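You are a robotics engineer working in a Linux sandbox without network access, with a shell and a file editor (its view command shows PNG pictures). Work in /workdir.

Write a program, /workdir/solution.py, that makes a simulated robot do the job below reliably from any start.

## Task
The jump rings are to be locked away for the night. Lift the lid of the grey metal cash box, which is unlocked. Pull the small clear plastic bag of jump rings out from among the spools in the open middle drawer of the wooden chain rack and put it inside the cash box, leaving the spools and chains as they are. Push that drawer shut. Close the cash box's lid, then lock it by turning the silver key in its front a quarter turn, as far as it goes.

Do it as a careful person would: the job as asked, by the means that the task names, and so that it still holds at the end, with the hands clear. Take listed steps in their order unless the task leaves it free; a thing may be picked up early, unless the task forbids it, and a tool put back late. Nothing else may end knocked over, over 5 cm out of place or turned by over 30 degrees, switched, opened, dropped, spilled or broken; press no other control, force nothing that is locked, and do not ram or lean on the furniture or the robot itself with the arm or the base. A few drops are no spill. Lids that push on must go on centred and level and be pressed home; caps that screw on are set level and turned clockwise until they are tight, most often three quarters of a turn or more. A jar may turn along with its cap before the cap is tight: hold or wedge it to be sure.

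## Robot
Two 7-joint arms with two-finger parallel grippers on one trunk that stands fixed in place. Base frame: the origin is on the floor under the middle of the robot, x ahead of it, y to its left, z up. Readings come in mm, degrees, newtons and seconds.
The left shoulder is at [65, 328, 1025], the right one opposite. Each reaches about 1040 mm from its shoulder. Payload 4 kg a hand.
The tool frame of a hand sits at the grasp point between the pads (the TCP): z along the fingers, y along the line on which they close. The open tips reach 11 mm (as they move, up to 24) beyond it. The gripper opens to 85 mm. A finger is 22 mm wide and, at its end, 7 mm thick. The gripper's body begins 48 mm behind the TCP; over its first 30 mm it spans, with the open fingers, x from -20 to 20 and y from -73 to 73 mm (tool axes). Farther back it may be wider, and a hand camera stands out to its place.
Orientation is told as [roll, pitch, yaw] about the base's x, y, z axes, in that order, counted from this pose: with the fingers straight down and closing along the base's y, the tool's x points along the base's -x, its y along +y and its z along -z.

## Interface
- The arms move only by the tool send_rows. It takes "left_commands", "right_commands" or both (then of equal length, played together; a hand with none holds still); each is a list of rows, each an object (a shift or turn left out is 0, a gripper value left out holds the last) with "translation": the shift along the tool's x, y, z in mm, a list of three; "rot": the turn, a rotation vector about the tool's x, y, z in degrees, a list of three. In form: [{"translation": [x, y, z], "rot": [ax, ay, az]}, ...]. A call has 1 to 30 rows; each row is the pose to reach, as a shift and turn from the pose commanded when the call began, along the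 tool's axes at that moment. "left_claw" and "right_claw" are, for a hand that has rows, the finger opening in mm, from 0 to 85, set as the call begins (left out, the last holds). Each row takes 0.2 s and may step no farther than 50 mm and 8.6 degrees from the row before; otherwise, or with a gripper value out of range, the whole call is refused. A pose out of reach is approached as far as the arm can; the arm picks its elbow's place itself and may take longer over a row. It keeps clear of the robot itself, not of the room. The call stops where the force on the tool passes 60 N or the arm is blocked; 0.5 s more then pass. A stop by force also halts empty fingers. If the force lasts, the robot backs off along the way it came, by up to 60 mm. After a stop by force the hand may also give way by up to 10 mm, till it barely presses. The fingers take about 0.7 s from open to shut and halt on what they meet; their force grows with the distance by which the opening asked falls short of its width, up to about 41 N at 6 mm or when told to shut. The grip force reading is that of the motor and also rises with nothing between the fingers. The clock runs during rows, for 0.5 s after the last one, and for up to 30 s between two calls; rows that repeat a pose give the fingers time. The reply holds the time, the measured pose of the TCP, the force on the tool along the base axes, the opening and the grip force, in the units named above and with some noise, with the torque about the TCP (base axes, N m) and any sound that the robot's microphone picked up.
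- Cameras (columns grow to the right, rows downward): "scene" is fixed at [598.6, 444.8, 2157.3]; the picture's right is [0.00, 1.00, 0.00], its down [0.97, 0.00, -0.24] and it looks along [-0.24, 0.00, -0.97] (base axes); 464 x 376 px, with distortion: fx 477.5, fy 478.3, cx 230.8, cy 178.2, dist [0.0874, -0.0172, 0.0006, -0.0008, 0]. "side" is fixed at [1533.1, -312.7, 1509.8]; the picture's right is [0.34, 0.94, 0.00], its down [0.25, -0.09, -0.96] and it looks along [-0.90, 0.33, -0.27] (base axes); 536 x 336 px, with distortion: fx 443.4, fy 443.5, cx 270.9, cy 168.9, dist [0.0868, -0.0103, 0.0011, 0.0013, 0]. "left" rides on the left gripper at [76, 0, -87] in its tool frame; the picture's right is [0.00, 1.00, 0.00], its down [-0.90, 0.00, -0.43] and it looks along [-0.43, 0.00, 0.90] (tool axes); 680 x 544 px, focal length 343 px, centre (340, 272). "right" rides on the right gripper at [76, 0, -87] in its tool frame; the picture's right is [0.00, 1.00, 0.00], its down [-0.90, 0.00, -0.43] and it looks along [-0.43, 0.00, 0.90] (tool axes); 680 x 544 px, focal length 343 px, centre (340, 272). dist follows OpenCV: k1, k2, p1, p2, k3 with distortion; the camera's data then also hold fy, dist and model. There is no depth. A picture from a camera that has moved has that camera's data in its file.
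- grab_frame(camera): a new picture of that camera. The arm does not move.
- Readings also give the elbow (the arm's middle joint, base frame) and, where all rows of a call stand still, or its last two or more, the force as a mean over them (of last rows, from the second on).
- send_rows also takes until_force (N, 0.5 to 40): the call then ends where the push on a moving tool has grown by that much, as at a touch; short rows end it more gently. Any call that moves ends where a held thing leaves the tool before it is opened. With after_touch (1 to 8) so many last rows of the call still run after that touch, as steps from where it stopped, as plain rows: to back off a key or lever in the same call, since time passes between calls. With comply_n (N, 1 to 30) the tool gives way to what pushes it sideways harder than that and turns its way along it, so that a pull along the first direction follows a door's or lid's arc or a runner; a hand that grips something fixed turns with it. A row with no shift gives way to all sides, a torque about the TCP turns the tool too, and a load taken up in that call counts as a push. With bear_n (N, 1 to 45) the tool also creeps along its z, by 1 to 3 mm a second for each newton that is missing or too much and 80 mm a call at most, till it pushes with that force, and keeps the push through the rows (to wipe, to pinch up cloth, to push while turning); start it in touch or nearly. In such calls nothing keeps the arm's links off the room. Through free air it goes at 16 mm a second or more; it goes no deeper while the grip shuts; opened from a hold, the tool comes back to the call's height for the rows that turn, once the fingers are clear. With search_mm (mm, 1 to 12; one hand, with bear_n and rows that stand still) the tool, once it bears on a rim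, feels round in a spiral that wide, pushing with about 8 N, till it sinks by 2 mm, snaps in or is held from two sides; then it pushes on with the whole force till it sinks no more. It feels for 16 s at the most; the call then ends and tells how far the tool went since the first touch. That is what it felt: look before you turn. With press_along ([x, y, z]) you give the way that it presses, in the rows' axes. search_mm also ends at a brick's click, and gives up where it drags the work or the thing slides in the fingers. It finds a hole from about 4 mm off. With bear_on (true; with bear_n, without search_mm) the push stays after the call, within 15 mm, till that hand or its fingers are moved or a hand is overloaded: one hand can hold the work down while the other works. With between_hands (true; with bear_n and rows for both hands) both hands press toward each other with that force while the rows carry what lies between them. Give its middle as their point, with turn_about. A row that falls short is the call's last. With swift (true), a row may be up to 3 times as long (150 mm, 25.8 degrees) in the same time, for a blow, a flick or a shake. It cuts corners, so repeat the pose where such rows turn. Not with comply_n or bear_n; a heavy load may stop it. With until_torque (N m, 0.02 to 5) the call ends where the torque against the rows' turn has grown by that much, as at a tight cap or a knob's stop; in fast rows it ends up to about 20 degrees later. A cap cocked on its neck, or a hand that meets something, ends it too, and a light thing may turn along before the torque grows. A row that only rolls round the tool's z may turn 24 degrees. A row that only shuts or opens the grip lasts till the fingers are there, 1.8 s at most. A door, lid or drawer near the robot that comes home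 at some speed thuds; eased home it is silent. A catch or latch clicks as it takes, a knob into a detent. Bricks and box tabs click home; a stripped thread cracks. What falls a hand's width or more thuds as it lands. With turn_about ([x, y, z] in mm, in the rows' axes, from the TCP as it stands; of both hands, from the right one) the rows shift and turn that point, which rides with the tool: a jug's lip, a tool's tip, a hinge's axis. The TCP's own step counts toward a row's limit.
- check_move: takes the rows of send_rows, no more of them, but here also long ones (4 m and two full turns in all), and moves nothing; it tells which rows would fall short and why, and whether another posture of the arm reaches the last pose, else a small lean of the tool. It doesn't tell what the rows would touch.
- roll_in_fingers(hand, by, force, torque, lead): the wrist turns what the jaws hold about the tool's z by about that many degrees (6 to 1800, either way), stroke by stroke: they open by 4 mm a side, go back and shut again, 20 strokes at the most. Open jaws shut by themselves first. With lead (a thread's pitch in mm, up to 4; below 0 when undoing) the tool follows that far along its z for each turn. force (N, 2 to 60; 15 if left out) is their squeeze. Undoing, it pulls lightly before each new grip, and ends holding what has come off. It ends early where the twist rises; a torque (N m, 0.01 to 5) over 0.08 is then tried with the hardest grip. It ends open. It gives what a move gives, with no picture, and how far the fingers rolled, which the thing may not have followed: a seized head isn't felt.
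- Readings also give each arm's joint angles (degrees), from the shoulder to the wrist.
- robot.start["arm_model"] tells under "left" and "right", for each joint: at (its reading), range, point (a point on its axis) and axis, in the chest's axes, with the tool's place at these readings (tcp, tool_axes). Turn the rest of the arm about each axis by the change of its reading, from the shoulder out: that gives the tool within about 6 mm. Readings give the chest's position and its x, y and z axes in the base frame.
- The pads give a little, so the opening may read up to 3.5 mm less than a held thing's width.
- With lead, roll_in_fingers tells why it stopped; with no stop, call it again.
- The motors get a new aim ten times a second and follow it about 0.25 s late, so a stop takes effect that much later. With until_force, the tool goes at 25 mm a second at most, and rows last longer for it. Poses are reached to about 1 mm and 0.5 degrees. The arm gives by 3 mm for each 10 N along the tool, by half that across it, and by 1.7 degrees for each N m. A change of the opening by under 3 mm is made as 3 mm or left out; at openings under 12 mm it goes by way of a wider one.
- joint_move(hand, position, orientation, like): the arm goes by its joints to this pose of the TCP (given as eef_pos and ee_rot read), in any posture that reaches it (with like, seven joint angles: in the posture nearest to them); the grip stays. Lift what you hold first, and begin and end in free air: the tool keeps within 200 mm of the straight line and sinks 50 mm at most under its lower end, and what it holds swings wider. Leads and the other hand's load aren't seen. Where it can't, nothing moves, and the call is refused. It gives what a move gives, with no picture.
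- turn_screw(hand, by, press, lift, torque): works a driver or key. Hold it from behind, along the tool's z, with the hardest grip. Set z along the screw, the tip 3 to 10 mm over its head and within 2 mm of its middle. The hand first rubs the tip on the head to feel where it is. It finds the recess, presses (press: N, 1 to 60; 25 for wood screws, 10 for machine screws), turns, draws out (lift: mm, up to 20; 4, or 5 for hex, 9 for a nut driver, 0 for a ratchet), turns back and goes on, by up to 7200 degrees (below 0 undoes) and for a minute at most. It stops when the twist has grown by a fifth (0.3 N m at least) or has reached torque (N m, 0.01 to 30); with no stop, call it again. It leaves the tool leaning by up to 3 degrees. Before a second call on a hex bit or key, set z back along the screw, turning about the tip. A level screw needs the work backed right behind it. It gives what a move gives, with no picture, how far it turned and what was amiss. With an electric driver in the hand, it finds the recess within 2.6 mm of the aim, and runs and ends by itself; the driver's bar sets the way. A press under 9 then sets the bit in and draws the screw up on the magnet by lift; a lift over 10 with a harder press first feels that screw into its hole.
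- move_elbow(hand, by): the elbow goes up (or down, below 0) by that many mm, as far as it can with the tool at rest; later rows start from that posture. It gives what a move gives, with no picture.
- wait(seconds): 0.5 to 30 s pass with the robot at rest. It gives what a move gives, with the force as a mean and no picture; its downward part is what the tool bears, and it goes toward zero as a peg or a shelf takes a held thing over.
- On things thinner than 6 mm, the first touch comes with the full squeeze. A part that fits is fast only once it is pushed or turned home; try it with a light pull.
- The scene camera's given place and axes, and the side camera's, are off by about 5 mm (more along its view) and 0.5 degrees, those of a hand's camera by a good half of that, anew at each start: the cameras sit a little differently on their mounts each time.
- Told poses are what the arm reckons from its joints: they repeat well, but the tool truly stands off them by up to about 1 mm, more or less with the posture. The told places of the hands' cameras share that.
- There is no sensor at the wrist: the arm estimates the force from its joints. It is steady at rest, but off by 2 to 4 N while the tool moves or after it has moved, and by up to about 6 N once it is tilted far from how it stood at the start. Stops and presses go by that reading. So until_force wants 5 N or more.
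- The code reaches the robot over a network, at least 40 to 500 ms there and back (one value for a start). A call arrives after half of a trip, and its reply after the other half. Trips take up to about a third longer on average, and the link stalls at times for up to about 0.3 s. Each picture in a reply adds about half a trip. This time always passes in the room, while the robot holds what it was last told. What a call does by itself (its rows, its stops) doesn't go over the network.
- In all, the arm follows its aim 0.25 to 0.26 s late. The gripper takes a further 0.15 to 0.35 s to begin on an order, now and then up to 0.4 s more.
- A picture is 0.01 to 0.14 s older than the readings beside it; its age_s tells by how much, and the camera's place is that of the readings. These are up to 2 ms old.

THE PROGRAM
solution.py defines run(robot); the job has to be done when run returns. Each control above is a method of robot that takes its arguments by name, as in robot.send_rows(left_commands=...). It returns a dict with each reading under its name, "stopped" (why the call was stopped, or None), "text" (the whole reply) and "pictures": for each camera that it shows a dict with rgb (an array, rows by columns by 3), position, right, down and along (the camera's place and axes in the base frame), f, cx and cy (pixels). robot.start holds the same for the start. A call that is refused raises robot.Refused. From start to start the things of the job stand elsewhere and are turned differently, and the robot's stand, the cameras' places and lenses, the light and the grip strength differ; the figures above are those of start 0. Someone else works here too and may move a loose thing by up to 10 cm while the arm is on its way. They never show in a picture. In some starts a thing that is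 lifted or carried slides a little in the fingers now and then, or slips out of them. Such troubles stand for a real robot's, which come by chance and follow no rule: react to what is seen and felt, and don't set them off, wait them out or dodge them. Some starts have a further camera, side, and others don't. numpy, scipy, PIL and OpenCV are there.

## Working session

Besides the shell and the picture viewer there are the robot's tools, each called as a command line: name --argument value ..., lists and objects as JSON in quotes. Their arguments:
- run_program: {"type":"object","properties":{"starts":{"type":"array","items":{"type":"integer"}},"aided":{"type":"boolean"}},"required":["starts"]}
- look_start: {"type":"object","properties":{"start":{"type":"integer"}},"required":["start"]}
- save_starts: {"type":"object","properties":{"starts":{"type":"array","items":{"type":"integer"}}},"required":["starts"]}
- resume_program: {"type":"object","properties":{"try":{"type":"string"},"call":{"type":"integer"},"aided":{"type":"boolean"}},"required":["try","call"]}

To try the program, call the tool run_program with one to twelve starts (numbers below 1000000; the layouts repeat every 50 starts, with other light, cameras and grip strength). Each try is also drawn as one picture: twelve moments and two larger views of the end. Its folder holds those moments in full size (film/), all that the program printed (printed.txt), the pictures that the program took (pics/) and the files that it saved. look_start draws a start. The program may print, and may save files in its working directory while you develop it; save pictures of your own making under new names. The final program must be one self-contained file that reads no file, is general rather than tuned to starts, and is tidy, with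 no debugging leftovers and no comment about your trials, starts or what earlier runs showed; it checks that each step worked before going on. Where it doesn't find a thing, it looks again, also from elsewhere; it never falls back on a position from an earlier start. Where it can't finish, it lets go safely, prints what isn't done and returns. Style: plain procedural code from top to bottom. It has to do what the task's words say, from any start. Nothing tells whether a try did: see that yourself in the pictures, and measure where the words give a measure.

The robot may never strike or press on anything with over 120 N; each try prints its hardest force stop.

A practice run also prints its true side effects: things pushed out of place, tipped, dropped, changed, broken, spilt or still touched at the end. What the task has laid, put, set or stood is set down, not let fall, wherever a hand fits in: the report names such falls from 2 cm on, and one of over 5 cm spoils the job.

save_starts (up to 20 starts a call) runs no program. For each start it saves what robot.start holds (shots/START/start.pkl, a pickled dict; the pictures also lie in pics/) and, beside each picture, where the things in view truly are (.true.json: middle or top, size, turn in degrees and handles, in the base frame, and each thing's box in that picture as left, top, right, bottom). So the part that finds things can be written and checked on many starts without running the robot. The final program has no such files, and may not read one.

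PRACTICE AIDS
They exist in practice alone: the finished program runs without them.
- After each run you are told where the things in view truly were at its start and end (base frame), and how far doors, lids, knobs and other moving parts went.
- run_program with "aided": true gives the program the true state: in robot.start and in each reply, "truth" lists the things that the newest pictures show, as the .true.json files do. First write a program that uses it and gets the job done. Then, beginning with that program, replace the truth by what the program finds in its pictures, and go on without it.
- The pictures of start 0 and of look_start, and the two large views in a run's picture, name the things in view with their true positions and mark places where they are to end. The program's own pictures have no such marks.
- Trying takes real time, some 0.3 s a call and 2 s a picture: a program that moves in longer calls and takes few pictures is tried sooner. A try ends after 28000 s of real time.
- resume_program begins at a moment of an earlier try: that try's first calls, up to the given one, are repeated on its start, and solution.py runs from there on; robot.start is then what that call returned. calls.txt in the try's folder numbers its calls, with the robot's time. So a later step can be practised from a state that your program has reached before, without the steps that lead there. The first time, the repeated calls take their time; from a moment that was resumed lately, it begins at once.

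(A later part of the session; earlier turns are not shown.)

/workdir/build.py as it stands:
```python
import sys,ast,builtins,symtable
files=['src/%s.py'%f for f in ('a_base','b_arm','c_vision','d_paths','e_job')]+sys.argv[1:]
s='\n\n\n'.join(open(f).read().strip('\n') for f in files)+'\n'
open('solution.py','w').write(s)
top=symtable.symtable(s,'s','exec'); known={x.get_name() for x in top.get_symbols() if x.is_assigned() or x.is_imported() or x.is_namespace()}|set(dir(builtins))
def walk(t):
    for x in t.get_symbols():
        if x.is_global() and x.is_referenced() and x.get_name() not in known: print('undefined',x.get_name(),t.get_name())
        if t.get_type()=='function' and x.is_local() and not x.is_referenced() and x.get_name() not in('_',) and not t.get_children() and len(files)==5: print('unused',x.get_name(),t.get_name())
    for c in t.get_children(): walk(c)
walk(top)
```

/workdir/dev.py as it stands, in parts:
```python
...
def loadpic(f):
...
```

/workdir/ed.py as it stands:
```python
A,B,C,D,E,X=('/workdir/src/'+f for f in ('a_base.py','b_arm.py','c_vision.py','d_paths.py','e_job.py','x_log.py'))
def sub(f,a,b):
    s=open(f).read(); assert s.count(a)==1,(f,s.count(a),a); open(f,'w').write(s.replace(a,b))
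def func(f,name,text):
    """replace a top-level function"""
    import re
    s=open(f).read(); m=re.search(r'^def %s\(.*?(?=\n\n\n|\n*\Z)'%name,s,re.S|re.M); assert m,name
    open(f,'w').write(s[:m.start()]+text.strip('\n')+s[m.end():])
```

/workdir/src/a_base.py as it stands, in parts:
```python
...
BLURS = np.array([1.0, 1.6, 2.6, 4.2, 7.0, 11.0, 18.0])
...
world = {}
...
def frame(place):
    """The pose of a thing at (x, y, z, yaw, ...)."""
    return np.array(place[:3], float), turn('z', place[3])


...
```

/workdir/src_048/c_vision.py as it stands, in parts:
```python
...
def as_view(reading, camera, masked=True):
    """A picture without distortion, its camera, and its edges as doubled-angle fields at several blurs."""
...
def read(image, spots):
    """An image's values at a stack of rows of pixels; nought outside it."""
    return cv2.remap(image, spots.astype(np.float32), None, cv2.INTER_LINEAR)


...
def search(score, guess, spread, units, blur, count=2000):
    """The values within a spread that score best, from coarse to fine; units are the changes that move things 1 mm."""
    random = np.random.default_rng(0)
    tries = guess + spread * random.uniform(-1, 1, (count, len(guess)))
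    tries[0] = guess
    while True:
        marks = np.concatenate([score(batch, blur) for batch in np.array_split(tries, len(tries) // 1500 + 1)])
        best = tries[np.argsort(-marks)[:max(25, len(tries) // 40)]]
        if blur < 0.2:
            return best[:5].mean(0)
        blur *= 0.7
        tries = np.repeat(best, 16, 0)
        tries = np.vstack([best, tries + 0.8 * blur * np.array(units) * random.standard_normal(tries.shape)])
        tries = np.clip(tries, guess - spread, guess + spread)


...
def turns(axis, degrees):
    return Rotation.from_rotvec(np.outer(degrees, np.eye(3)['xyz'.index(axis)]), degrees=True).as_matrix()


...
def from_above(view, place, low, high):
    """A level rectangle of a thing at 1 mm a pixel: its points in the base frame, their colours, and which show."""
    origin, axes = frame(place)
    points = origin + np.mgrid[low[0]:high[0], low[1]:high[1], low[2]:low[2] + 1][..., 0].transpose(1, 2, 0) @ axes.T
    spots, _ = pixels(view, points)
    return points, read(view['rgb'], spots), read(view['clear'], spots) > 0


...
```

```bash
cd /workdir && cat > _e.py <<'E'
exec(open('ed.py').read())
func(C,'fit_fallen_bag','''
def fit_fallen_bag(view):
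    """The middle and yaw of the bag lying between rack and box, and how clearly its faint rim shows (0 to 1)."""
    points, rgb, clear = from_above(view, world['rack'], (-50, -500, 0), (260, -200))
    light = cv2.GaussianBlur(np.log(rgb[..., 0].astype(np.float32) + 10), (0, 0), 1.0)
    clear[:18] = False
    table = cv2.erode(np.uint8(clear & (light > np.percentile(light, 80) - 0.3)), np.ones((9, 9)))[..., None]
    slope = np.dstack(np.gradient(light)) * table
    slope = np.clip((slope - cv2.GaussianBlur(slope, (0, 0), 5)) * table / 0.01, -1, 1)
    fields = [np.dstack([cv2.GaussianBlur(slope, (0, 0), blur) * blur, table]) for blur in BLURS]
    rim = np.linspace([(-29, -21), (-29, 21), (-32, -19), (31, -19)], [(29, -21), (29, 21), (-32, 19), (31, 19)], 14)
    inward = np.tile([(0, 1), (0, -1), (1, 0), (-1, 0)], (14, 1))

    def score(values, blur):
        turned = turns('z', -values[:, 2])[:, :2, :2]
        spots = values[:, None, :2] + rim.reshape(-1, 2) @ turned
        seen = read(fields[np.abs(np.log(BLURS / blur)).argmin()].astype(np.float32), spots[..., ::-1])
        met = np.minimum((seen[..., :2] * (inward @ turned)).sum(2), 1).reshape(-1, 14, 4).sum(1)
        shown = seen[..., 2].reshape(-1, 14, 4).sum(1)
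        third_best = np.sort(met / np.maximum(shown, 6), 1)[:, 1]
        return (2 * met.sum(1) / np.maximum(shown.sum(1), 28) + third_best) / 3
    values = search(score, np.array([150.0, 150, 0]), np.array([148, 135, 90]), (1, 1, 2), 3, 200000)
    place = np.r_[points[round(values[0]), round(values[1])], world['rack'][3] + values[2]]
    return place, score(values[None], 1)[0]
''')
E
python _e.py; cat > ff.py <<'E'
exec(open('dev.py').read())
from multiprocessing import Pool
cv2.setNumThreads(1)
fs=sorted(glob.glob('runs/03[56]_*/*spotfallen*.png')+glob.glob('runs/0[56][046]_*/*spotfallen*.png')+glob.glob('runs/06[1-9]_*/*spotfallen*.png'))
def one(f):
    r,cam,w=loadpic(f); world.update(mount=w['mount'],rack=w['rack']); v=as_view(r,cam)
    g=w['true']['g']; o,A=frame(w['rack']); t=(np.array(g[0])-o)@A
    place,q=fit_fallen_bag(v); e=(place[:3]-g[0])@A
    return f,t,q,e,(place[3]-g[1])%180-90
R=Pool(8).map(one,fs)
pos=[r for r in R if abs(r[1][2])<3 and r[1][1]<-215]; neg=[r for r in R if not(abs(r[1][2])<3 and r[1][1]<-215)]
good=[r for r in pos if np.abs(r[3][:2]).max()<6 and abs(r[4])<8]
print(len(pos),'pos',len(good),'good; q',np.round(np.percentile([r[2] for r in good],[0,5,25,50,100]),2).tolist())
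for r in pos:
    if not any(r is g for g in good) or r[2]<0.42 or r[1][0]<-18: print(r[0][5:20],r[0].split('/')[-1][:2],r[1][:2],'q %.2f'%r[2],r[3][:2],'%.0f'%r[4])
print(len(neg),'neg',np.round(sorted([r[2] for r in neg])[-8:],2).tolist())
E
OMP_NUM_THREADS=1 timeout 570 python ff.py
```

```text
96 pos 85 good; q [0.34, 0.37, 0.45, 0.52, 0.76]
036_start242/18 18 [  37.7 -354. ] q 0.41 [0.3 1. ] -1
036_start242/19 19 [  46.7 -354. ] q -0.04 [3.3 1. ] -37
036_start249/23 23 [  52.7 -255.4] q 0.46 [0.3 7.4] 1
050_start242/18 18 [ 110.5 -319.4] q 0.39 [0.5 0.4] -1
050_start242/22 22 [ -10.7 -265.9] q 0.35 [-9.3 -9.1] 89
050_start242/23 23 [ -10.7 -265.9] q 0.37 [-0.3 -2.1] 0
050_start242/27 27 [ -10.7 -265.9] q 0.29 [ -9.3 -11.1] -88
050_start242/28 28 [ -10.7 -265.9] q 0.37 [ 0.7 -0.1] -1
050_start242/32 32 [ -10.7 -264.9] q -0.16 [ 0.7 -0.1] -73
050_start242/33 33 [ -10.7 -264.9] q 0.38 [-0.3 -1.1] -1
056_start237/30 30 [ -35.7 -256.1] q 0.34 [-12.3  11.1] -16
056_start237/31 31 [ -35.7 -256.1] q 0.37 [  -8.3 -205.9] 24
056_start242/18 18 [  53.7 -357.5] q 0.37 [-0.7  1.5] -1
056_start242/22 22 [  42.4 -254.6] q 0.41 [-0.4  0.6] -1
056_start242/24 24 [  42.4 -254.6] q 0.38 [0.6 1.6] 0
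056_start242/26 26 [  42.4 -254.6] q 0.34 [0.6 0.6] -1
056_start242/28 28 [  42.4 -253.6] q 0.34 [-0.4 -0.4] -1
056_start242/30 30 [  42.4 -254.6] q 0.40 [ 0.6 -0.4] -1
056_start242/34 34 [  43.4 -255.6] q 0.34 [0.6 0.6] -1
056_start242/36 36 [  41.4 -256.6] q 0.40 [0.6 0.6] -1
056_start242/38 38 [  -0.6 -250.7] q 0.45 [-15.4   1.7] -7
056_start249/18 18 [  36.9 -258.4] q 0.36 [1.1 0.4] -0
056_start249/20 20 [ 104.9 -257.9] q 0.22 [-118.9 -172.1] 77
060_start237/26 26 [ -37.8 -267. ] q 0.34 [-6.2  7. ] -18
060_start237/27 27 [ -37.8 -267. ] q 0.36 [  -6.2 -196. ] 11
060_start242/18 18 [  51.5 -346.7] q 0.38 [1.5 1.7] -0
060_start242/24 24 [ -35.8 -263. ] q 0.68 [ 3.8 -1. ] 1
060_start243/22 22 [ -30.1 -264.6] q 0.68 [ 4.1 -0.4] 0
060_start249/22 22 [ -18.8 -265.9] q 0.62 [-0.2  2.9] -0
060_start249/24 24 [ -33.8 -268.8] q 0.54 [-0.2  2.8] -1
060_start255/22 22 [ -32.1 -264.4] q 0.66 [3.1 0.4] -0
060_start255/23 23 [ -32.1 -264.4] q 0.57 [ 2.1 -0.6] -2
45 neg [0.28, 0.28, 0.28, 0.29, 0.3, 0.31, 0.33, 0.35]
```

```bash
cd /workdir && nproc && python - <<'E'
exec(open('ed.py').read())
sub(C,"return best[:5].mean(0)","return np.median(best[:5], 0)")
E
cat > ff.py <<'E'
src=open('dev.py').read()
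exec(src)
from multiprocessing import Pool
cv2.setNumThreads(1)
base=re.search(r'^def fit_fallen_bag\(.*?(?=\n\n\n)',open('src/c_vision.py').read(),re.S|re.M)[0]
fs=sorted(glob.glob('runs/03[56]_*/*spotfallen*.png')+glob.glob('runs/0[56][046]_*/*spotfallen*.png')+glob.glob('runs/06[1-9]_*/*spotfallen*.png'))
fs=[f for k,f in enumerate(fs) if not('207' in f or '054_' in f or '056_start249' in f) or k%3==0]
def one(f):
    r,cam,w=loadpic(f); world.update(mount=w['mount'],rack=w['rack']); v=as_view(r,cam)
    g=w['true']['g']; o,A=frame(w['rack']); t=(np.array(g[0])-o)@A
    place,q=fit_fallen_bag(v); e=(place[:3]-g[0])@A
    return f,t,q,e,(place[3]-g[1])%180-90
for name,subs in eval(open(sys.argv[1]).read()):
    s=base
    for a,b in subs: assert a in s,a; s=s.replace(a,b)
    exec(s)
    with Pool(8) as P: R=P.map(one,fs)
    ispos=lambda r: abs(r[1][2])<3 and r[1][1]<-215
    ok=lambda r: np.abs(r[3][:2]).max()<8 and abs(r[4])<9
    print(name,'good',sum(ispos(r) and ok(r) for r in R),np.round(sorted(r[2] for r in R if ispos(r) and ok(r))[:30:3],2).tolist(),'\n   wrong',[(int(r[1][0]),round(float(r[2]),2)) for r in R if ispos(r) and not ok(r)],'\n   neg',np.round(sorted(r[2] for r in R if not ispos(r))[-4:],2).tolist(),flush=True)
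E
cat > _v.py <<'E'
[('v1',[]),
 ('sat',[('/ 0.01,','/ 0.006,')]),
 ('mask15',[('clear[:18]','clear[:15]')]),
 ('third',[('(2 * met.sum(1) / np.maximum(shown.sum(1), 28) + third_best) / 3','(met.sum(1) / np.maximum(shown.sum(1), 32) + third_best) / 2')]),
 ('wide',[('(0, 0), 5))','(0, 0), 9))')]),
]
E
OMP_NUM_THREADS=1 timeout 575 python ff.py _v.py
```

```text
2
v1 good 66 [0.34, 0.34, 0.37, 0.38, 0.4, 0.42, 0.44, 0.45, 0.46, 0.47] 
   wrong [(-10, 0.35), (-10, 0.29), (-35, 0.34), (-35, 0.37), (0, 0.46), (104, 0.22), (-37, 0.34), (-37, 0.36)] 
   neg [0.29, 0.3, 0.33, 0.35]
sat good 66 [0.42, 0.48, 0.49, 0.5, 0.51, 0.52, 0.54, 0.56, 0.56, 0.56] 
   wrong [(-10, 0.41), (-10, 0.35), (-35, 0.38), (-35, 0.44), (0, 0.59), (104, 0.28), (-37, 0.39), (-37, 0.39)] 
   neg [0.37, 0.37, 0.39, 0.42]
mask15 good 67 [0.34, 0.37, 0.39, 0.4, 0.41, 0.43, 0.44, 0.46, 0.47, 0.47] 
   wrong [(-35, 0.4), (-35, 0.39), (43, 0.3), (0, 0.45), (104, 0.21), (-37, 0.35), (-37, 0.4)] 
   neg [0.31, 0.31, 0.33, 0.36]
third good 67 [0.21, 0.33, 0.35, 0.38, 0.41, 0.42, 0.44, 0.46, 0.46, 0.48] 
   wrong [(-10, 0.29), (-10, 0.27), (-35, 0.26), (-35, 0.28), (0, 0.45), (-37, 0.26), (-37, 0.26)] 
   neg [0.23, 0.25, 0.27, 0.28]
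wide good 63 [0.38, 0.4, 0.43, 0.45, 0.47, 0.48, 0.49, 0.51, 0.52, 0.54] 
   wrong [(-10, 0.41), (-10, 0.41), (-10, 0.34), (-10, 0.41), (-35, 0.37), (-35, 0.41), (0, 0.55), (104, 0.26), (104, 0.51), (-37, 0.37), (-37, 0.38)] 
   neg [0.33, 0.34, 0.36, 0.37]
```

```bash
cd /workdir && ls && cat build.sh && wc -l src/*.py && cat src/ed.py 2>/dev/null || cat ed.py
```

```text
_e.py
_t.py
_v.py
bagcrop.py
build.py
build.sh
crop.py
depth.py
dev.py
dev2.py
drag.py
e1.py
e2.py
e3.py
ed.py
ev.py
fallback_014.py
ff.py
final_039.py
final_048.py
fl.sh
fl2.sh
fl3.sh
geo.py
grid.py
ident.py
kin.py
lib0.py
lib1.py
model0.py
mont.py
o1.txt
o2.txt
pics
queue.txt
runs
shots
simcarry.py
simplan.py
simunfold.py
solution.py
src
src_030
src_039
src_048
src_aided
start0
stats.py
t1.py
t2.py
t3.py
t4.py
t5.py
tab.py
tbag.py
tbag2.py
tbag3.py
tbox0.py
tbox1.py
tcal.py
tcal2.py
tflat.py
tglob.py
tglobr.py
tin.py
tloc.py
tmem.py
tmpv.py
track0.py
track1.py
tres.py
truth.py
twide.py
v
v.png
#!/bin/bash
cd /workdir; python build.py "$@"
   74 src/a_base.py
  204 src/b_arm.py
  266 src/c_vision.py
  148 src/d_paths.py
  387 src/e_job.py
   59 src/x_log.py
    2 src/y_model.py
   26 src/y_truth.py
   28 src/z_drop.py
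   30 src/z_test.py
 1224 total
A,B,C,D,E,X=('/workdir/src/'+f for f in ('a_base.py','b_arm.py','c_vision.py','d_paths.py','e_job.py','x_log.py'))
def sub(f,a,b):
    s=open(f).read(); assert s.count(a)==1,(f,s.count(a),a); open(f,'w').write(s.replace(a,b))
def func(f,name,text):
    """replace a top-level function"""
    import re
    s=open(f).read(); m=re.search(r'^def %s\(.*?(?=\n\n\n|\n*\Z)'%name,s,re.S|re.M); assert m,name
    open(f,'w').write(s[:m.start()]+text.strip('\n')+s[m.end():])
```

```bash
cd /workdir && cat src/c_vision.py
```

```text
# ---------------------------------------------------------------- matching outlines in pictures

def as_view(reading, camera, masked=True):
    """A picture without distortion, its camera, and its edges as doubled-angle fields at several blurs."""
    picture = reading['pictures'][camera]
    lens = np.array([[picture['f'], 0, picture['cx']], [0, picture.get('fy', picture['f']), picture['cy']], [0, 0, 1]])
    rgb = np.ascontiguousarray(picture['rgb'])
    eye, axes = np.array(picture['position'], float), np.array([picture[k] for k in ('right', 'down', 'along')])
    clear = np.ones(rgb.shape[:2], np.uint8)
    if 'dist' in picture:
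        rgb, clear = (cv2.undistort(image, lens, np.array(picture['dist'])) for image in (rgb, clear))
    if camera in HANDS and masked:
        p, R = tool_pose(camera, reading)
        eye += R @ world['mount'][camera]
        v, u = np.indices(clear.shape)
        rays = np.dstack([u, v, clear]) @ np.linalg.inv(lens).T @ axes @ R
        start = (eye - p) @ R
        hits = start + rays * ((12 - start[0]) / np.minimum(rays[..., :1], -1e-3))
        gap = reading[camera + '_width']
        aside, back = np.abs(hits[..., 1]) - gap / 2, tip_length(gap) + 1 - hits[..., 2]
        clear[(back > 0) & (aside > -gap / 7 - 1) & (aside < 12 + 2.5 * np.maximum(0, back - 22)) | (back > 58)] = 0
    clear = cv2.erode(clear, np.ones((7, 7)), borderValue=0)
    tone = cv2.GaussianBlur(np.sqrt(rgb * np.float32(255)), (0, 0), 1.0)
    dx, dy = cv2.Sobel(tone, -1, 1, 0), cv2.Sobel(tone, -1, 0, 1)
    thin = cv2.Canny(dx.astype(np.int16), dy.astype(np.int16), 6, 12, L2gradient=True) > 0
    doubled = np.dstack([(dy * dy - dx * dx).mean(2), -2 * (dx * dy).mean(2)])
    size = np.linalg.norm(doubled, axis=2) + 1e-3
    field = doubled * (thin * clear / (size + 16 * np.sqrt(size)))[..., None]
    fields = [(UNIT * np.dstack([cv2.GaussianBlur(field, (0, 0), blur) * blur * 2.5, clear])).astype(np.int16)
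              for blur in BLURS]
    busy = cv2.GaussianBlur(np.sqrt(size), (0, 0), 2) / tone.mean(2).clip(30)
    warmth = np.log((tone[..., 0] + 5) / (tone[..., 2] + 5))
    grey = np.clip(1.5 - busy / 0.12, 0, 1) * np.clip(1.5 - warmth / 0.06, 0, 1) * clear
    return dict(rgb=rgb, eye=eye, rays=lens @ axes, f=picture['f'], fields=fields, grey=grey, clear=clear)


def grab(camera):
    """The present readings, with a new picture."""
    return {**world['reading'], 'pictures': world['robot'].grab_frame(camera=camera)['pictures']}


def pixels(view, points):
    """Where points lie in a picture, and how far in front of its camera."""
    seen = (points - view['eye']) @ view['rays'].T
    return seen[..., :2] / np.maximum(seen[..., 2:], 1), seen[..., 2:]


def read(image, spots):
    """An image's values at a stack of rows of pixels; nought outside it."""
    return cv2.remap(image, spots.astype(np.float32), None, cv2.INTER_LINEAR)


def lines(segments, spacing):
    """Points along edges (from, to, the normals of the two faces that meet there), with direction and normals."""
    rows = []
    for a, b, *normals in np.array(segments, float):
        n = max(1, round(np.linalg.norm(b - a) / spacing))
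        rows += [(a + (b - a) * (i + 0.5) / n, (b - a) / np.linalg.norm(b - a), *normals) for i in range(n)]
    return np.array(rows, np.float32)


def cuboid(low, high, faces):
    """The edges round the named faces of a cuboid; capitals stand for the high sides."""
    out = []
    for (i, j), m, n in itertools.product(((1, 2), (0, 2), (0, 1)), (0, 1), (0, 1)):
        normals = [np.eye(3)[k] * (2 * side - 1) for k, side in ((i, m), (j, n)) if ('xyz', 'XYZ')[side][k] in faces]
        if normals:
            a, b = np.array(low, float), np.array(high, float)
            a[i] = b[i] = (low, high)[m][i]
            a[j] = b[j] = (low, high)[n][j]
            out.append((a, b, normals[0], normals[-1]))
    return out


def match(view, parts, blur):
    """For stacked poses of parts (outline, origins, axes): how much of the outline meets edges, how much is in view."""
    met = shown = 0
    for outline, origins, axes in parts:
        rays = (view['rays'] @ axes).transpose(0, 2, 1).astype(np.float32)
        offsets = outline[:, 0] - ((view['eye'] - origins)[:, None] @ axes).astype(np.float32)
        seen, along = offsets @ rays, outline[:, 1] @ rays
        depth = np.maximum(seen[..., 2:], 1)
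        spots = seen[..., :2] / depth
        du, dv = np.moveaxis(along[..., :2] - spots * along[..., 2:], 2, 0)
        level = np.abs(np.log(BLURS * np.median(depth[::50]) / blur / view['f'])).argmin()
        cos, sin, clear = np.moveaxis(read(view['fields'][level], spots) / UNIT, 2, 0)
        facing = np.minimum(*(np.einsum('hnk,nk->hn', offsets, outline[:, k]) for k in (2, 3))) < 0
        agreement = (cos * (du * du - dv * dv) + 2 * sin * du * dv) / (du * du + dv * dv + 1e-6)
        met += (np.clip(agreement, -0.3, 0.8) * facing).sum(1)
        shown += (clear * facing).sum(1)
    return met, shown


def search(score, guess, spread, units, blur, count=2000):
    """The values within a spread that score best, from coarse to fine; units are the changes that move things 1 mm."""
    random = np.random.default_rng(0)
    tries = guess + spread * random.uniform(-1, 1, (count, len(guess)))
    tries[0] = guess
    while True:
        marks = np.concatenate([score(batch, blur) for batch in np.array_split(tries, len(tries) // 1500 + 1)])
        best = tries[np.argsort(-marks)[:max(25, len(tries) // 40)]]
        if blur < 0.2:
            return np.median(best[:5], 0)
        blur *= 0.7
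        tries = np.repeat(best, 16, 0)
        tries = np.vstack([best, tries + 0.8 * blur * np.array(units) * random.standard_normal(tries.shape)])
        tries = np.clip(tries, guess - spread, guess + spread)


def calibrate(hand, readings):
    """How far a hand's camera truly sits from its told place, by the grey backs of the open pads."""
    views = [(as_view(reading, hand, masked=False), tool_pose(hand, reading)) for reading in readings]
    backs = lines([edge for y in (-49.5, 44.5) for edge in cuboid((0, y, -25.7), (11, y + 5, 8.4), 'X')], 1.5)

    def score(shifts, blur):
        return sum(match(view, [(backs, p - shifts @ R.T, np.tile(R, (len(shifts), 1, 1)))], blur)[0]
                   for view, (p, R) in views)
    return search(score, np.zeros(3), np.array([9, 9, 12]), (1, 1, 1), 0.8, 12000)


# ---------------------------------------------------------------- the cash box

def turns(axis, degrees):
    return Rotation.from_rotvec(np.outer(degrees, np.eye(3)['xyz'.index(axis)]), degrees=True).as_matrix()


def box_parts(values, spacing):
    """The outlines of body, lid and key for a stack of (x, y, z, yaw, lid angle, key angle)."""
    shut = np.median(values[:, 4]) < 10
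    body = cuboid((1, -124.5, 0.5), (169.5, 124.5, 53.5), 'xXyY' if shut else 'xyYZ')
    lid = cuboid((-168, -124.5, 1.5), (0, 124.5, 28), 'xXyYZ' if shut else 'xyYzZ')
    lid += cuboid((-177.5, -88, 3), (-168, -32, 8), 'xz')
    if not shut:
        body += cuboid((4, -121.5, 0), (166.5, 121.5, 53.5), 'Z')
        body += cuboid((166.5, -121.5, 3.5), (169, 121.5, 53.5), 'x')
        lid += cuboid((-165, -121.5, 1.5), (-3, 121.5, 25), 'z')
    key = cuboid((-9.5, -10.3, -1.5), (9.5, 10.3, 1.5), 'zZ')
    origins, axes = values[:, :3], turns('z', values[:, 3])
    return [(lines(body, spacing), origins, axes),
            (lines(lid, spacing), origins + axes @ HINGE, axes @ turns('y', values[:, 4])),
            (lines(key, spacing / 2), origins + axes @ KEY_HEAD, axes @ turns('x', 90 - values[:, 5]))]


def fit(views, parts_of, guess, spread, blur, count=2000, weigh=None):
    """The place of a thing that suits some views best, and the share of its outline in view that meets edges."""
    def score(values, blur):
        parts = parts_of(values, np.clip(3 * blur, 6, 40))
        return sum(match(view, parts, blur)[0] * (weigh(view, values) if weigh else 1) for view in views)
    values = search(score, np.array(guess, float), np.array(spread), (1, 1, 1, 0.45, 0.4, 3)[:len(guess)], blur, count)
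    met, shown = np.sum([match(view, parts_of(values[None], 4), 1.0) for view in views], 0)[:, 0]
    return values, met / max(shown, 100)


def greyness(view, values, points):
    """How plain and grey a picture is at points of a thing, for a stack of places."""
    spots, _ = pixels(view, values[:, None, :3] + np.array(points) @ turns('z', values[:, 3]).transpose(0, 2, 1))
    return read(view['grey'], spots).mean(1)


def grey_lid(view, values):
    return greyness(view, values, [(x, y, 82) for x in (30, 85, 140) for y in (-90, -30, 30, 90)])


# ---------------------------------------------------------------- the chain rack

def board(profile, near, far):
    """The edges of two side boards, whose profile (x, z) runs clockwise, between two distances from the middle."""
    out = []
    for (x, z), (u, w) in zip(profile, profile[1:]):
        for y, outward in ((near, -1), (far, 1), (-near, 1), (-far, -1)):
            out.append(((x, y, z), (u, y, w), (z - w, 0, u - x), (0, outward, 0)))
    return out


def rails(places):
    """Edges that run across the rack at (x, z)."""
    return [((x, -170, z), (x, 170, z), (-1, 0, 0), (0, 0, 1)) for x, z in places]


def rack_parts(values, spacing):
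    """The outlines of the rack and its middle drawer for a stack of (x, y, z, yaw, how far the drawer is out)."""
    rack = board([(25, 0), (116, 350), (208, 380), (286, 352), (286, 0)], 200, 209)
    rack += board([(95, 260), (120, 366)], 175, 187) + rails([(111, 268), (136, 357)])
    drawer = board([(-64, 140), (-39, 242), (-5, 242)], 175, 187) + board([(0, 189), (95, 189)], 175, 187)
    drawer += rails([(-49.5, 144), (-28.5, 230.5), (-19, 229.5)])
    origins, axes = values[:, :3], turns('z', values[:, 3])
    return [(lines(rack, 2 * spacing), origins, axes),
            (lines(drawer, 1.5 * spacing), origins + axes[..., 0] * (DRAWER_TRAVEL - values[:, 4:]), axes)]


# ---------------------------------------------------------------- the bag

def slivers(view, distance):
    """What is under 7 mm wide and bluer than the wood round it, at several blurs."""
    tone = cv2.GaussianBlur(view['rgb'].astype(np.float32), (0, 0), 0.6)
    cool = np.log((tone[..., 2] + 12) / (tone[..., 0] + 12))
    size = 2 * round(3.5 * view['f'] / distance) + 1
    thin = cv2.morphologyEx(cool, cv2.MORPH_TOPHAT, cv2.getStructuringElement(cv2.MORPH_ELLIPSE, (size, size)))
    thin = np.clip((thin - 0.04) / 0.14, 0, 1) * view['clear']
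    return [cv2.GaussianBlur(thin, (0, 0), blur) for blur in BLURS]


def fit_bag(views, place, spread, count):
    """The middle of the upright bag's top edge and its yaw, near a place, and how clearly it shows (0 to 1)."""
    origin, axes = frame(place)
    distance = np.linalg.norm(views[0]['eye'] - origin)
    images = [slivers(view, distance) for view in views]
    points = np.array([(x, 0, -z) for z in (1, 9, 17) for x in np.linspace(-19.5, 19.5, 12)]
                      + [(x, 0, -1) for x in np.linspace(22.5, 37, 6)])

    def score(values, blur):
        spots = origin + (values[:, None, :3] + points @ turns('z', values[:, 3]).transpose(0, 2, 1)) @ axes.T
        level = np.abs(np.log(BLURS * distance / blur / views[0]['f'])).argmin()
        seen = np.array([read(image[level], pixels(view, spots)[0]) for view, image in zip(views, images)])
        thirds, beyond = seen[..., :36].reshape(len(views), -1, 3, 3, 4).mean(4), seen[..., 36:].mean(2)
        marks = 0.25 * thirds[:, :, 0].mean(2) + 0.45 * thirds.mean((2, 3)) + 0.3 * thirds.mean(2).min(2) - beyond / 2
        return np.sort(marks, 0)[-2:].mean(0)
    values = search(score, np.zeros(4), np.array(spread), (1, 1, 1, 2.5), 2.5, count)
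    return np.r_[origin + axes @ values[:3], place[3] + values[3]], score(values[None], 0.5)[0]


def from_above(view, place, low, high):
    """A level rectangle of a thing at 1 mm a pixel: its points in the base frame, their colours, and which show."""
    origin, axes = frame(place)
    points = origin + np.mgrid[low[0]:high[0], low[1]:high[1], low[2]:low[2] + 1][..., 0].transpose(1, 2, 0) @ axes.T
    spots, _ = pixels(view, points)
    return points, read(view['rgb'], spots), read(view['clear'], spots) > 0


def fit_fallen_bag(view):
    """The middle and yaw of the bag lying between rack and box, and how clearly its faint rim shows (0 to 1)."""
    points, rgb, clear = from_above(view, world['rack'], (-50, -500, 0), (260, -200))
    light = cv2.GaussianBlur(np.log(rgb[..., 0].astype(np.float32) + 10), (0, 0), 1.0)
    clear[:18] = False
    table = cv2.erode(np.uint8(clear & (light > np.percentile(light, 80) - 0.3)), np.ones((9, 9)))[..., None]
    slope = np.dstack(np.gradient(light)) * table
    slope = np.clip((slope - cv2.GaussianBlur(slope, (0, 0), 5)) * table / 0.01, -1, 1)
    fields = [np.dstack([cv2.GaussianBlur(slope, (0, 0), blur) * blur, table]) for blur in BLURS]
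    rim = np.linspace([(-29, -21), (-29, 21), (-32, -19), (31, -19)], [(29, -21), (29, 21), (-32, 19), (31, 19)], 14)
    inward = np.tile([(0, 1), (0, -1), (1, 0), (-1, 0)], (14, 1))

    def score(values, blur):
        turned = turns('z', -values[:, 2])[:, :2, :2]
        spots = values[:, None, :2] + rim.reshape(-1, 2) @ turned
        seen = read(fields[np.abs(np.log(BLURS / blur)).argmin()].astype(np.float32), spots[..., ::-1])
        met = np.minimum((seen[..., :2] * (inward @ turned)).sum(2), 1).reshape(-1, 14, 4).sum(1)
        shown = seen[..., 2].reshape(-1, 14, 4).sum(1)
        third_best = np.sort(met / np.maximum(shown, 6), 1)[:, 1]
        return (2 * met.sum(1) / np.maximum(shown.sum(1), 28) + third_best) / 3
    values = search(score, np.array([150.0, 150, 0]), np.array([148, 135, 90]), (1, 1, 2), 3, 200000)
    place = np.r_[points[round(values[0]), round(values[1])], world['rack'][3] + values[2]]
    return place, score(values[None], 1)[0]


def pale_area(view):
    """The area (square mm) of the largest pale patch on that part of the box's floor that its walls leave in view."""
    origin, axes = frame(world['box'])
    points, rgb, clear = from_above(view, world['box'], (6, -119, 4), (165, 119))
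    rim = (points + (view['eye'] - points) * 50 / (view['eye'][2] - points[..., 2:]) - origin) @ axes
    clear &= (rim[..., 0] > 9) & (np.abs(rim[..., 1]) < 117)
    light = cv2.GaussianBlur(np.log(rgb[..., 0].astype(np.float32) + 10), (0, 0), 1.5)
    pale = cv2.morphologyEx(light * clear, cv2.MORPH_TOPHAT, np.ones((55, 55))) > 0.18
    pale = cv2.morphologyEx(pale.astype(np.uint8), cv2.MORPH_OPEN, np.ones((13, 13)))
    return cv2.connectedComponentsWithStats(pale)[2][1:, cv2.CC_STAT_AREA].max(initial=0)
```

```bash
cd /workdir && cat src/a_base.py src/b_arm.py
```

```text
"""Lock the bag of jump rings away in the cash box.

Lengths are in mm and angles in degrees. A pose is a pair (position, rotation matrix).
Box frame: on the table under the key, x into the box, y to the left.
Rack frame: on the table under the open drawer, x into the rack, y to the left.
"""
import itertools

import cv2
import numpy as np
from scipy.spatial.transform import Rotation

HANDS = ('left', 'right')
DOWN = np.diag([-1.0, 1.0, -1.0])
TABLE = 940.0
PARK = np.array([0.0, -35.0, 0.0, 65.0, 0.0, 95.0, 0.0])

HINGE = np.array([169.0, 0.0, 54.0])
LID_OPEN = 105.0
LIP_Y = -60.0
LIP_EDGE = (-9.0, 57.0)
RIM_EDGE = (4.0, 55.0)
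RIM_PINCH = (6.5, 55.0)
KEY_HEAD = np.array([-23.0, 0.0, 30.0])
DRAWER_TRAVEL = 125.0
DRAWER_FLOOR = 140.0
TABLE_EDGE = np.array([-47.0, -265.0, 0.0])
BAG_WIDTH, BAG_HEIGHT = 42.0, 63.0
BLURS = np.array([1.0, 1.6, 2.6, 4.2, 7.0, 11.0, 18.0])
UNIT = np.float32(1024)

world = {}


class GiveUp(Exception):
    """A step can't be finished."""


# ---------------------------------------------------------------- geometry

def turn(axis, degrees):
    return Rotation.from_rotvec(np.radians(degrees) * np.eye(3)['xyz'.index(axis)]).as_matrix()


def aim(heading, tilt, roll=0.0):
    """Tool axes that point down, tilted forward along the heading, with the camera on top at roll 0."""
    return turn('z', heading) @ turn('y', -tilt) @ turn('z', 180) @ DOWN @ turn('z', roll)


def tip_length(opening):
    """How far the finger tips reach beyond the TCP."""
    return 24 + 57.15 * (np.sqrt(1 - (opening / 114.3 - 0.103) ** 2) - 0.9947)


def frame(place):
    """The pose of a thing at (x, y, z, yaw, ...)."""
    return np.array(place[:3], float), turn('z', place[3])


def placed(place, poses):
    """Poses in a thing's frame, told in the base frame."""
    origin, axes = frame(place)
    return [(origin + axes @ np.asarray(p, float), axes @ R) for p, R in poses]


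def subdivide(start, poses, step, swing):
    """Poses along the way, at most a step and a swing apart."""
    out = []
    for (p, R), (q, Q) in zip([start] + poses, poses):
        spin = Rotation.from_matrix(R.T @ Q).as_rotvec()
        n = int(np.ceil(max(1, np.linalg.norm(q - p) / step, np.degrees(np.linalg.norm(spin)) / swing)))
        out += [(p + (q - p) * k, R @ Rotation.from_rotvec(spin * k).as_matrix()) for k in np.arange(1, n + 1) / n]
    return out


# ---------------------------------------------------------------- the arms

def tool_pose(hand, reading=None):
    reading = reading or world['reading']
    R = Rotation.from_euler('xyz', reading[hand + '_ee_rot'], degrees=True).as_matrix() @ DOWN
    return np.array(reading[hand + '_eef_pos'], float), R


def joints(hand):
    return np.array(world['reading'][hand + '_joint angles'], float)


def opening(hand):
    return world['reading'][hand + '_width']


def forward(hand, q):
    """Joint points, joint axes, TCP and tool axes for a stack of postures."""
    model = world['model'][hand]
    R = np.tile(np.eye(3), (len(q), 1, 1))
    shift = np.tile(np.array(world['reading']['chest position'], float), (len(q), 1))
    points, axes = [], []
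    for i, (point, axis) in enumerate(zip(np.array(model['point']), np.array(model['axis']))):
        points.append(R @ point + shift)
        axes.append(R @ axis)
        R = R @ Rotation.from_rotvec(np.outer(np.radians(q[:, i] - model['at'][i]), axis)).as_matrix()
        shift = points[-1] - R @ point
    return np.stack(points, 1), np.stack(axes, 1), R @ model['tcp'] + shift, R @ np.array(model['tool_axes']).T


def shoulder_of(hand):
    return forward(hand, PARK[None])[0][0, 1]


def solve(hand, q, pose, rounds):
    """Move a stack of postures to a pose with the least joint motion; also gives how far each falls short."""
    low, high = np.array(world['model'][hand]['range']).T
    for _ in range(rounds):
        points, axes, p, R = forward(hand, q)
        error = np.hstack([pose[0] - p, 300 * Rotation.from_matrix(pose[1] @ R.transpose(0, 2, 1)).as_rotvec()])
        J = np.concatenate([np.cross(axes, p[:, None] - points), 300 * axes], 2)
        step = (J @ np.linalg.solve(J.transpose(0, 2, 1) @ J + 25 * np.eye(6), error[..., None]))[..., 0]
        step /= np.maximum(1, np.abs(step).max(1, keepdims=True) / 0.4)
        q = np.clip(q + np.degrees(step), low, high)
    return q, np.linalg.norm(error, axis=1)


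def arm_balls(hand, q, fingers):
    """Balls (centres, radii) that cover the arm from above the shoulder on."""
    points, _, p, R = forward(hand, q)
    shoulder, elbow, wrist = points[:, 1], points[:, 3], points[:, 5]
    links = [shoulder + (elbow - shoulder) * k for k in (0.35, 0.55, 0.8, 1)]
    links += [elbow + (wrist - elbow) * k for k in (0.25, 0.5, 0.75, 1)]
    tool = [(0, 0, -260, 50), (0, 0, -210, 46), (0, 0, -160, 46), (0, 0, -115, 38),
            (80, 0, -97, 28), (58, 0, -185, 32), (-50, 0, -125, 20)]
    if fingers:
        tool += [(0, 45, -55, 30), (0, -45, -55, 30), (0, 30, -5, 25), (0, -30, -5, 25), (0, 0, 10, 20)]
        tool += [(*corner, 10) for corner in world.get('held', ())]
    tool = np.array(tool, float)
    centres = np.concatenate([np.stack(links, 1), p[:, None] + tool[:, :3] @ R.transpose(0, 2, 1)], 1)
    return centres, np.r_[np.full(len(links), 55.0), tool[:, 3]]


def blocks(moving):
    """What the arms must keep off, as (pose, low corner, high corner), but for the part that is being moved."""
    base = (np.zeros(3), np.eye(3))
    lowest = TABLE - (120 if moving == 'bag' else 15)
    out = [(base, (-2000, -2000, 0), (2000, 2000, lowest)), (base, (-70, -45, 0), (60, 45, 1620)),
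           (base, (-70, -75, 1480), (110, 75, 1620))]
    if 'rack' in world:
        rack = frame(world['rack'])
        shut = DRAWER_TRAVEL - world['rack'][4] * (moving != 'drawer')
        out += [(rack, (75, -205, 0), (330, 205, 250)), (rack, (100, -205, 250), (330, 205, 395)),
                (rack, (20, -205, 0), (75, 205, 110)), (rack, (shut - 60, -187, 105), (110, 187, 185)),
                (rack, (shut - 35, -187, 185), (shut - 19, 187, 230)),
                (rack, (shut - 50, 170, 185), (shut - 10, 187, 240)),
                (rack, (shut - 50, -187, 185), (shut - 10, -170, 240)),
                (rack, (30, 205, 0), (330, 480, 480)), (rack, (-2000, 480, 0), (330, 2000, 2000)),
                (rack, (380, -2000, 0), (2000, 2000, 2000)), (rack, (-47, -520, -200), (380, 480, -15)),
                (rack, (-200, -2000, -200), (380, -520, -15))]
    if 'box' in world:
        box = frame(world['box'])
        out += [(box, (0, -125, 0), (4, 125, 54)), (box, (165, -125, 0), (169, 125, 54)),
                (box, (0, -125, 0), (169, -121, 54)), (box, (0, 121, 0), (169, 125, 54))]
        if moving != 'lid':
            hinge, = placed(world['box'], [(HINGE, turn('y', world['box'][4]))])
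            out.append((hinge, (-178, -125, 0), (0, 125, 29)))
    return out


def clearance(hand, q, fingers=False, moving=None):
    """The least distance from the arm to the room and to the other arm, for each posture."""
    centres, radii = arm_balls(hand, q, fingers)
    other = HANDS[hand == 'left']
    others, other_radii = arm_balls(other, PARK[None], True)
    gaps = [(np.linalg.norm(centres[:, :, None] - others[0], axis=3) - other_radii).min(2) - 25]
    for (origin, axes), low, high in blocks(moving):
        local = (centres - origin) @ axes
        gaps.append(np.linalg.norm(local - np.clip(local, low, high), axis=2))
    return (np.min(gaps, 0) - radii).min(1)


def rate(hand, path, moving=None, onward=False):
    """The best posture in which to begin a path, or onward the present one, and its cost."""
    low, high = np.array(world['model'][hand]['range']).T
    dx, dy, _ = path[0][0] - 200 * path[0][1][:, 2] - shoulder_of(hand)
    upright = np.array([np.degrees(np.arctan2(dy, dx)) * (1 if hand == 'right' else -1), 10, 0, 90, 0, 45, 0])
    scatter = np.random.default_rng(0).uniform(-1, 1, (40, 7)) * (70, 45, 70, 35, 80, 70, 110)
    seeds = joints(hand)[None] if onward else upright + scatter * np.linspace(0, 1.3, 40)[:, None]
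    first, short = solve(hand, np.clip(seeds, low, high), path[0], 22)
    track = [first]
    for pose in subdivide(path[0], path[1:], 45, 14):
        q, miss = solve(hand, track[-1], pose, 3)
        track.append(q)
        short = np.maximum(short, miss)
    track = np.array(track)
    room = clearance(hand, track.reshape(-1, 7), moving=moving).reshape(track.shape[:2]).min(0)
    slack = np.minimum(track - low, high - track).min(0)
    cost = 50 * short + 60 * (np.maximum(0, 1 - slack / (40, 30, 40, 20, 40, 20, 40)) ** 2).sum(1)
    cost += np.maximum(0, 35 - room) ** 2 / 15 + 400 * (room < 0)
    cost += np.abs(first - upright)[:, [0, 2, 4]] @ (0.05, 0.1, 0.04)
    cost += np.abs(np.diff(track, axis=0)).max((0, 2), initial=0) / 3
    return first[cost.argmin()], cost.min()


def plan(path_of, options, hands=HANDS, moving=None, onward=False):
    """Choose the hand, option and posture that suit a path best. Options are (extra cost, arguments)."""
    best = (400, None)
    for extra, option in sorted(options, key=lambda o: o[0]):
        for hand in hands:
            if extra < best[0]:
                q, cost = rate(hand, path_of(*option), moving, onward)
                cost += 8 * (hand != world.get('busy', hand))
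                if cost + extra < best[0]:
                    best = (cost + extra, (hand, option, q))
    if best[1] is None:
        raise GiveUp('it is out of reach')
    return best[1]


def travel(hand, goal):
    """Go through free air to a posture, by the clearest of many routes; tells whether it came to no stop."""
    start = joints(hand)
    detours = np.random.default_rng(0).uniform(-1, 1, (80, 7)) * (20, 30, 20, 30, 15, 35, 0) - (0, 15, 0, 0, 0, 0, 0)
    vias = (start + goal) / 2 + detours * np.linspace(0, 1.3, 80)[:, None]
    vias = np.clip(vias, *(np.array(world['model'][hand]['range']) + (5, -5)).T)
    lines = np.concatenate([np.linspace(start, vias, 12), np.linspace(vias, goal, 12)])
    room = np.minimum(clearance(hand, lines.reshape(-1, 7), fingers=True).reshape(24, -1), 50)
    choice = np.argmax(room.min(0) + room.mean(0) - np.linspace(0, 8, 80) - 5 * (np.arange(80) > 0))
    route = [start, vias[choice], goal] if choice else [start, goal]
    return all(np.abs(b - a).max() < 2 or joint_leg(hand, a, b, 3) for a, b in zip(route, route[1:]))


def joint_leg(hand, a, b, splits):
    """One straight move in joint space, in halves where the robot refuses it whole."""
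    robot = world['robot']
    _, _, p, R = forward(hand, b[None])
    angles = Rotation.from_matrix(R[0] @ DOWN).as_euler('xyz', degrees=True)
    try:
        world['reading'] = robot.joint_move(hand=hand, position=p[0].tolist(), orientation=angles.tolist(),
                                            like=b.tolist())
    except robot.Refused:
        if not splits:
            raise GiveUp('the arm finds no way')
        return joint_leg(hand, a, (a + b) / 2, splits - 1) and joint_leg(hand, (a + b) / 2, b, splits - 1)
    return not world['reading']['stopped']


def move(hand, poses, claw=None, step=35.0, swing=7.0, **limits):
    """Follow poses in straight lines; tells whether the hand got to the last one."""
    way = subdivide(tool_pose(hand), poses, step, swing)
    while way:
        p, R = tool_pose(hand)
        rows = [{'translation': (R.T @ (q - p)).tolist(),
                 'rot': Rotation.from_matrix(R.T @ Q).as_rotvec(degrees=True).tolist()} for q, Q in way[:30]]
        order = {hand + '_commands': rows, **limits}
        if claw is not None:
            order[hand + '_claw'], claw = claw, None
        world['reading'] = world['robot'].send_rows(**order)
        done = len(rows)
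        if world['reading']['stopped']:
            if 'held' in world or 'left the tool' not in world['reading']['text']:
                return False
            done = 1 + int(np.argmin([np.linalg.norm(q - tool_pose(hand)[0]) for q, _ in way[:30]]))
        way = subdivide(tool_pose(hand), way[done:], 45, 8.4)
    return np.linalg.norm(tool_pose(hand)[0] - poses[-1][0]) < 15


def grip(hand, claw):
    move(hand, [tool_pose(hand)], claw)
    return opening(hand)


def stand_by(path_of, options, hands=HANDS, moving=None):
    """Bring the hand that suits a path best to the path's first pose, with the other arm parked."""
    hand, option, posture = plan(path_of, options, hands, moving)
    if world.get('busy', hand) != hand and not travel(world['busy'], PARK):
        raise GiveUp('an arm was stopped on its way')
    world['busy'] = hand
    if not travel(hand, posture) and 'held' not in world:
        raise GiveUp('an arm was stopped on its way')
    return hand, option
```

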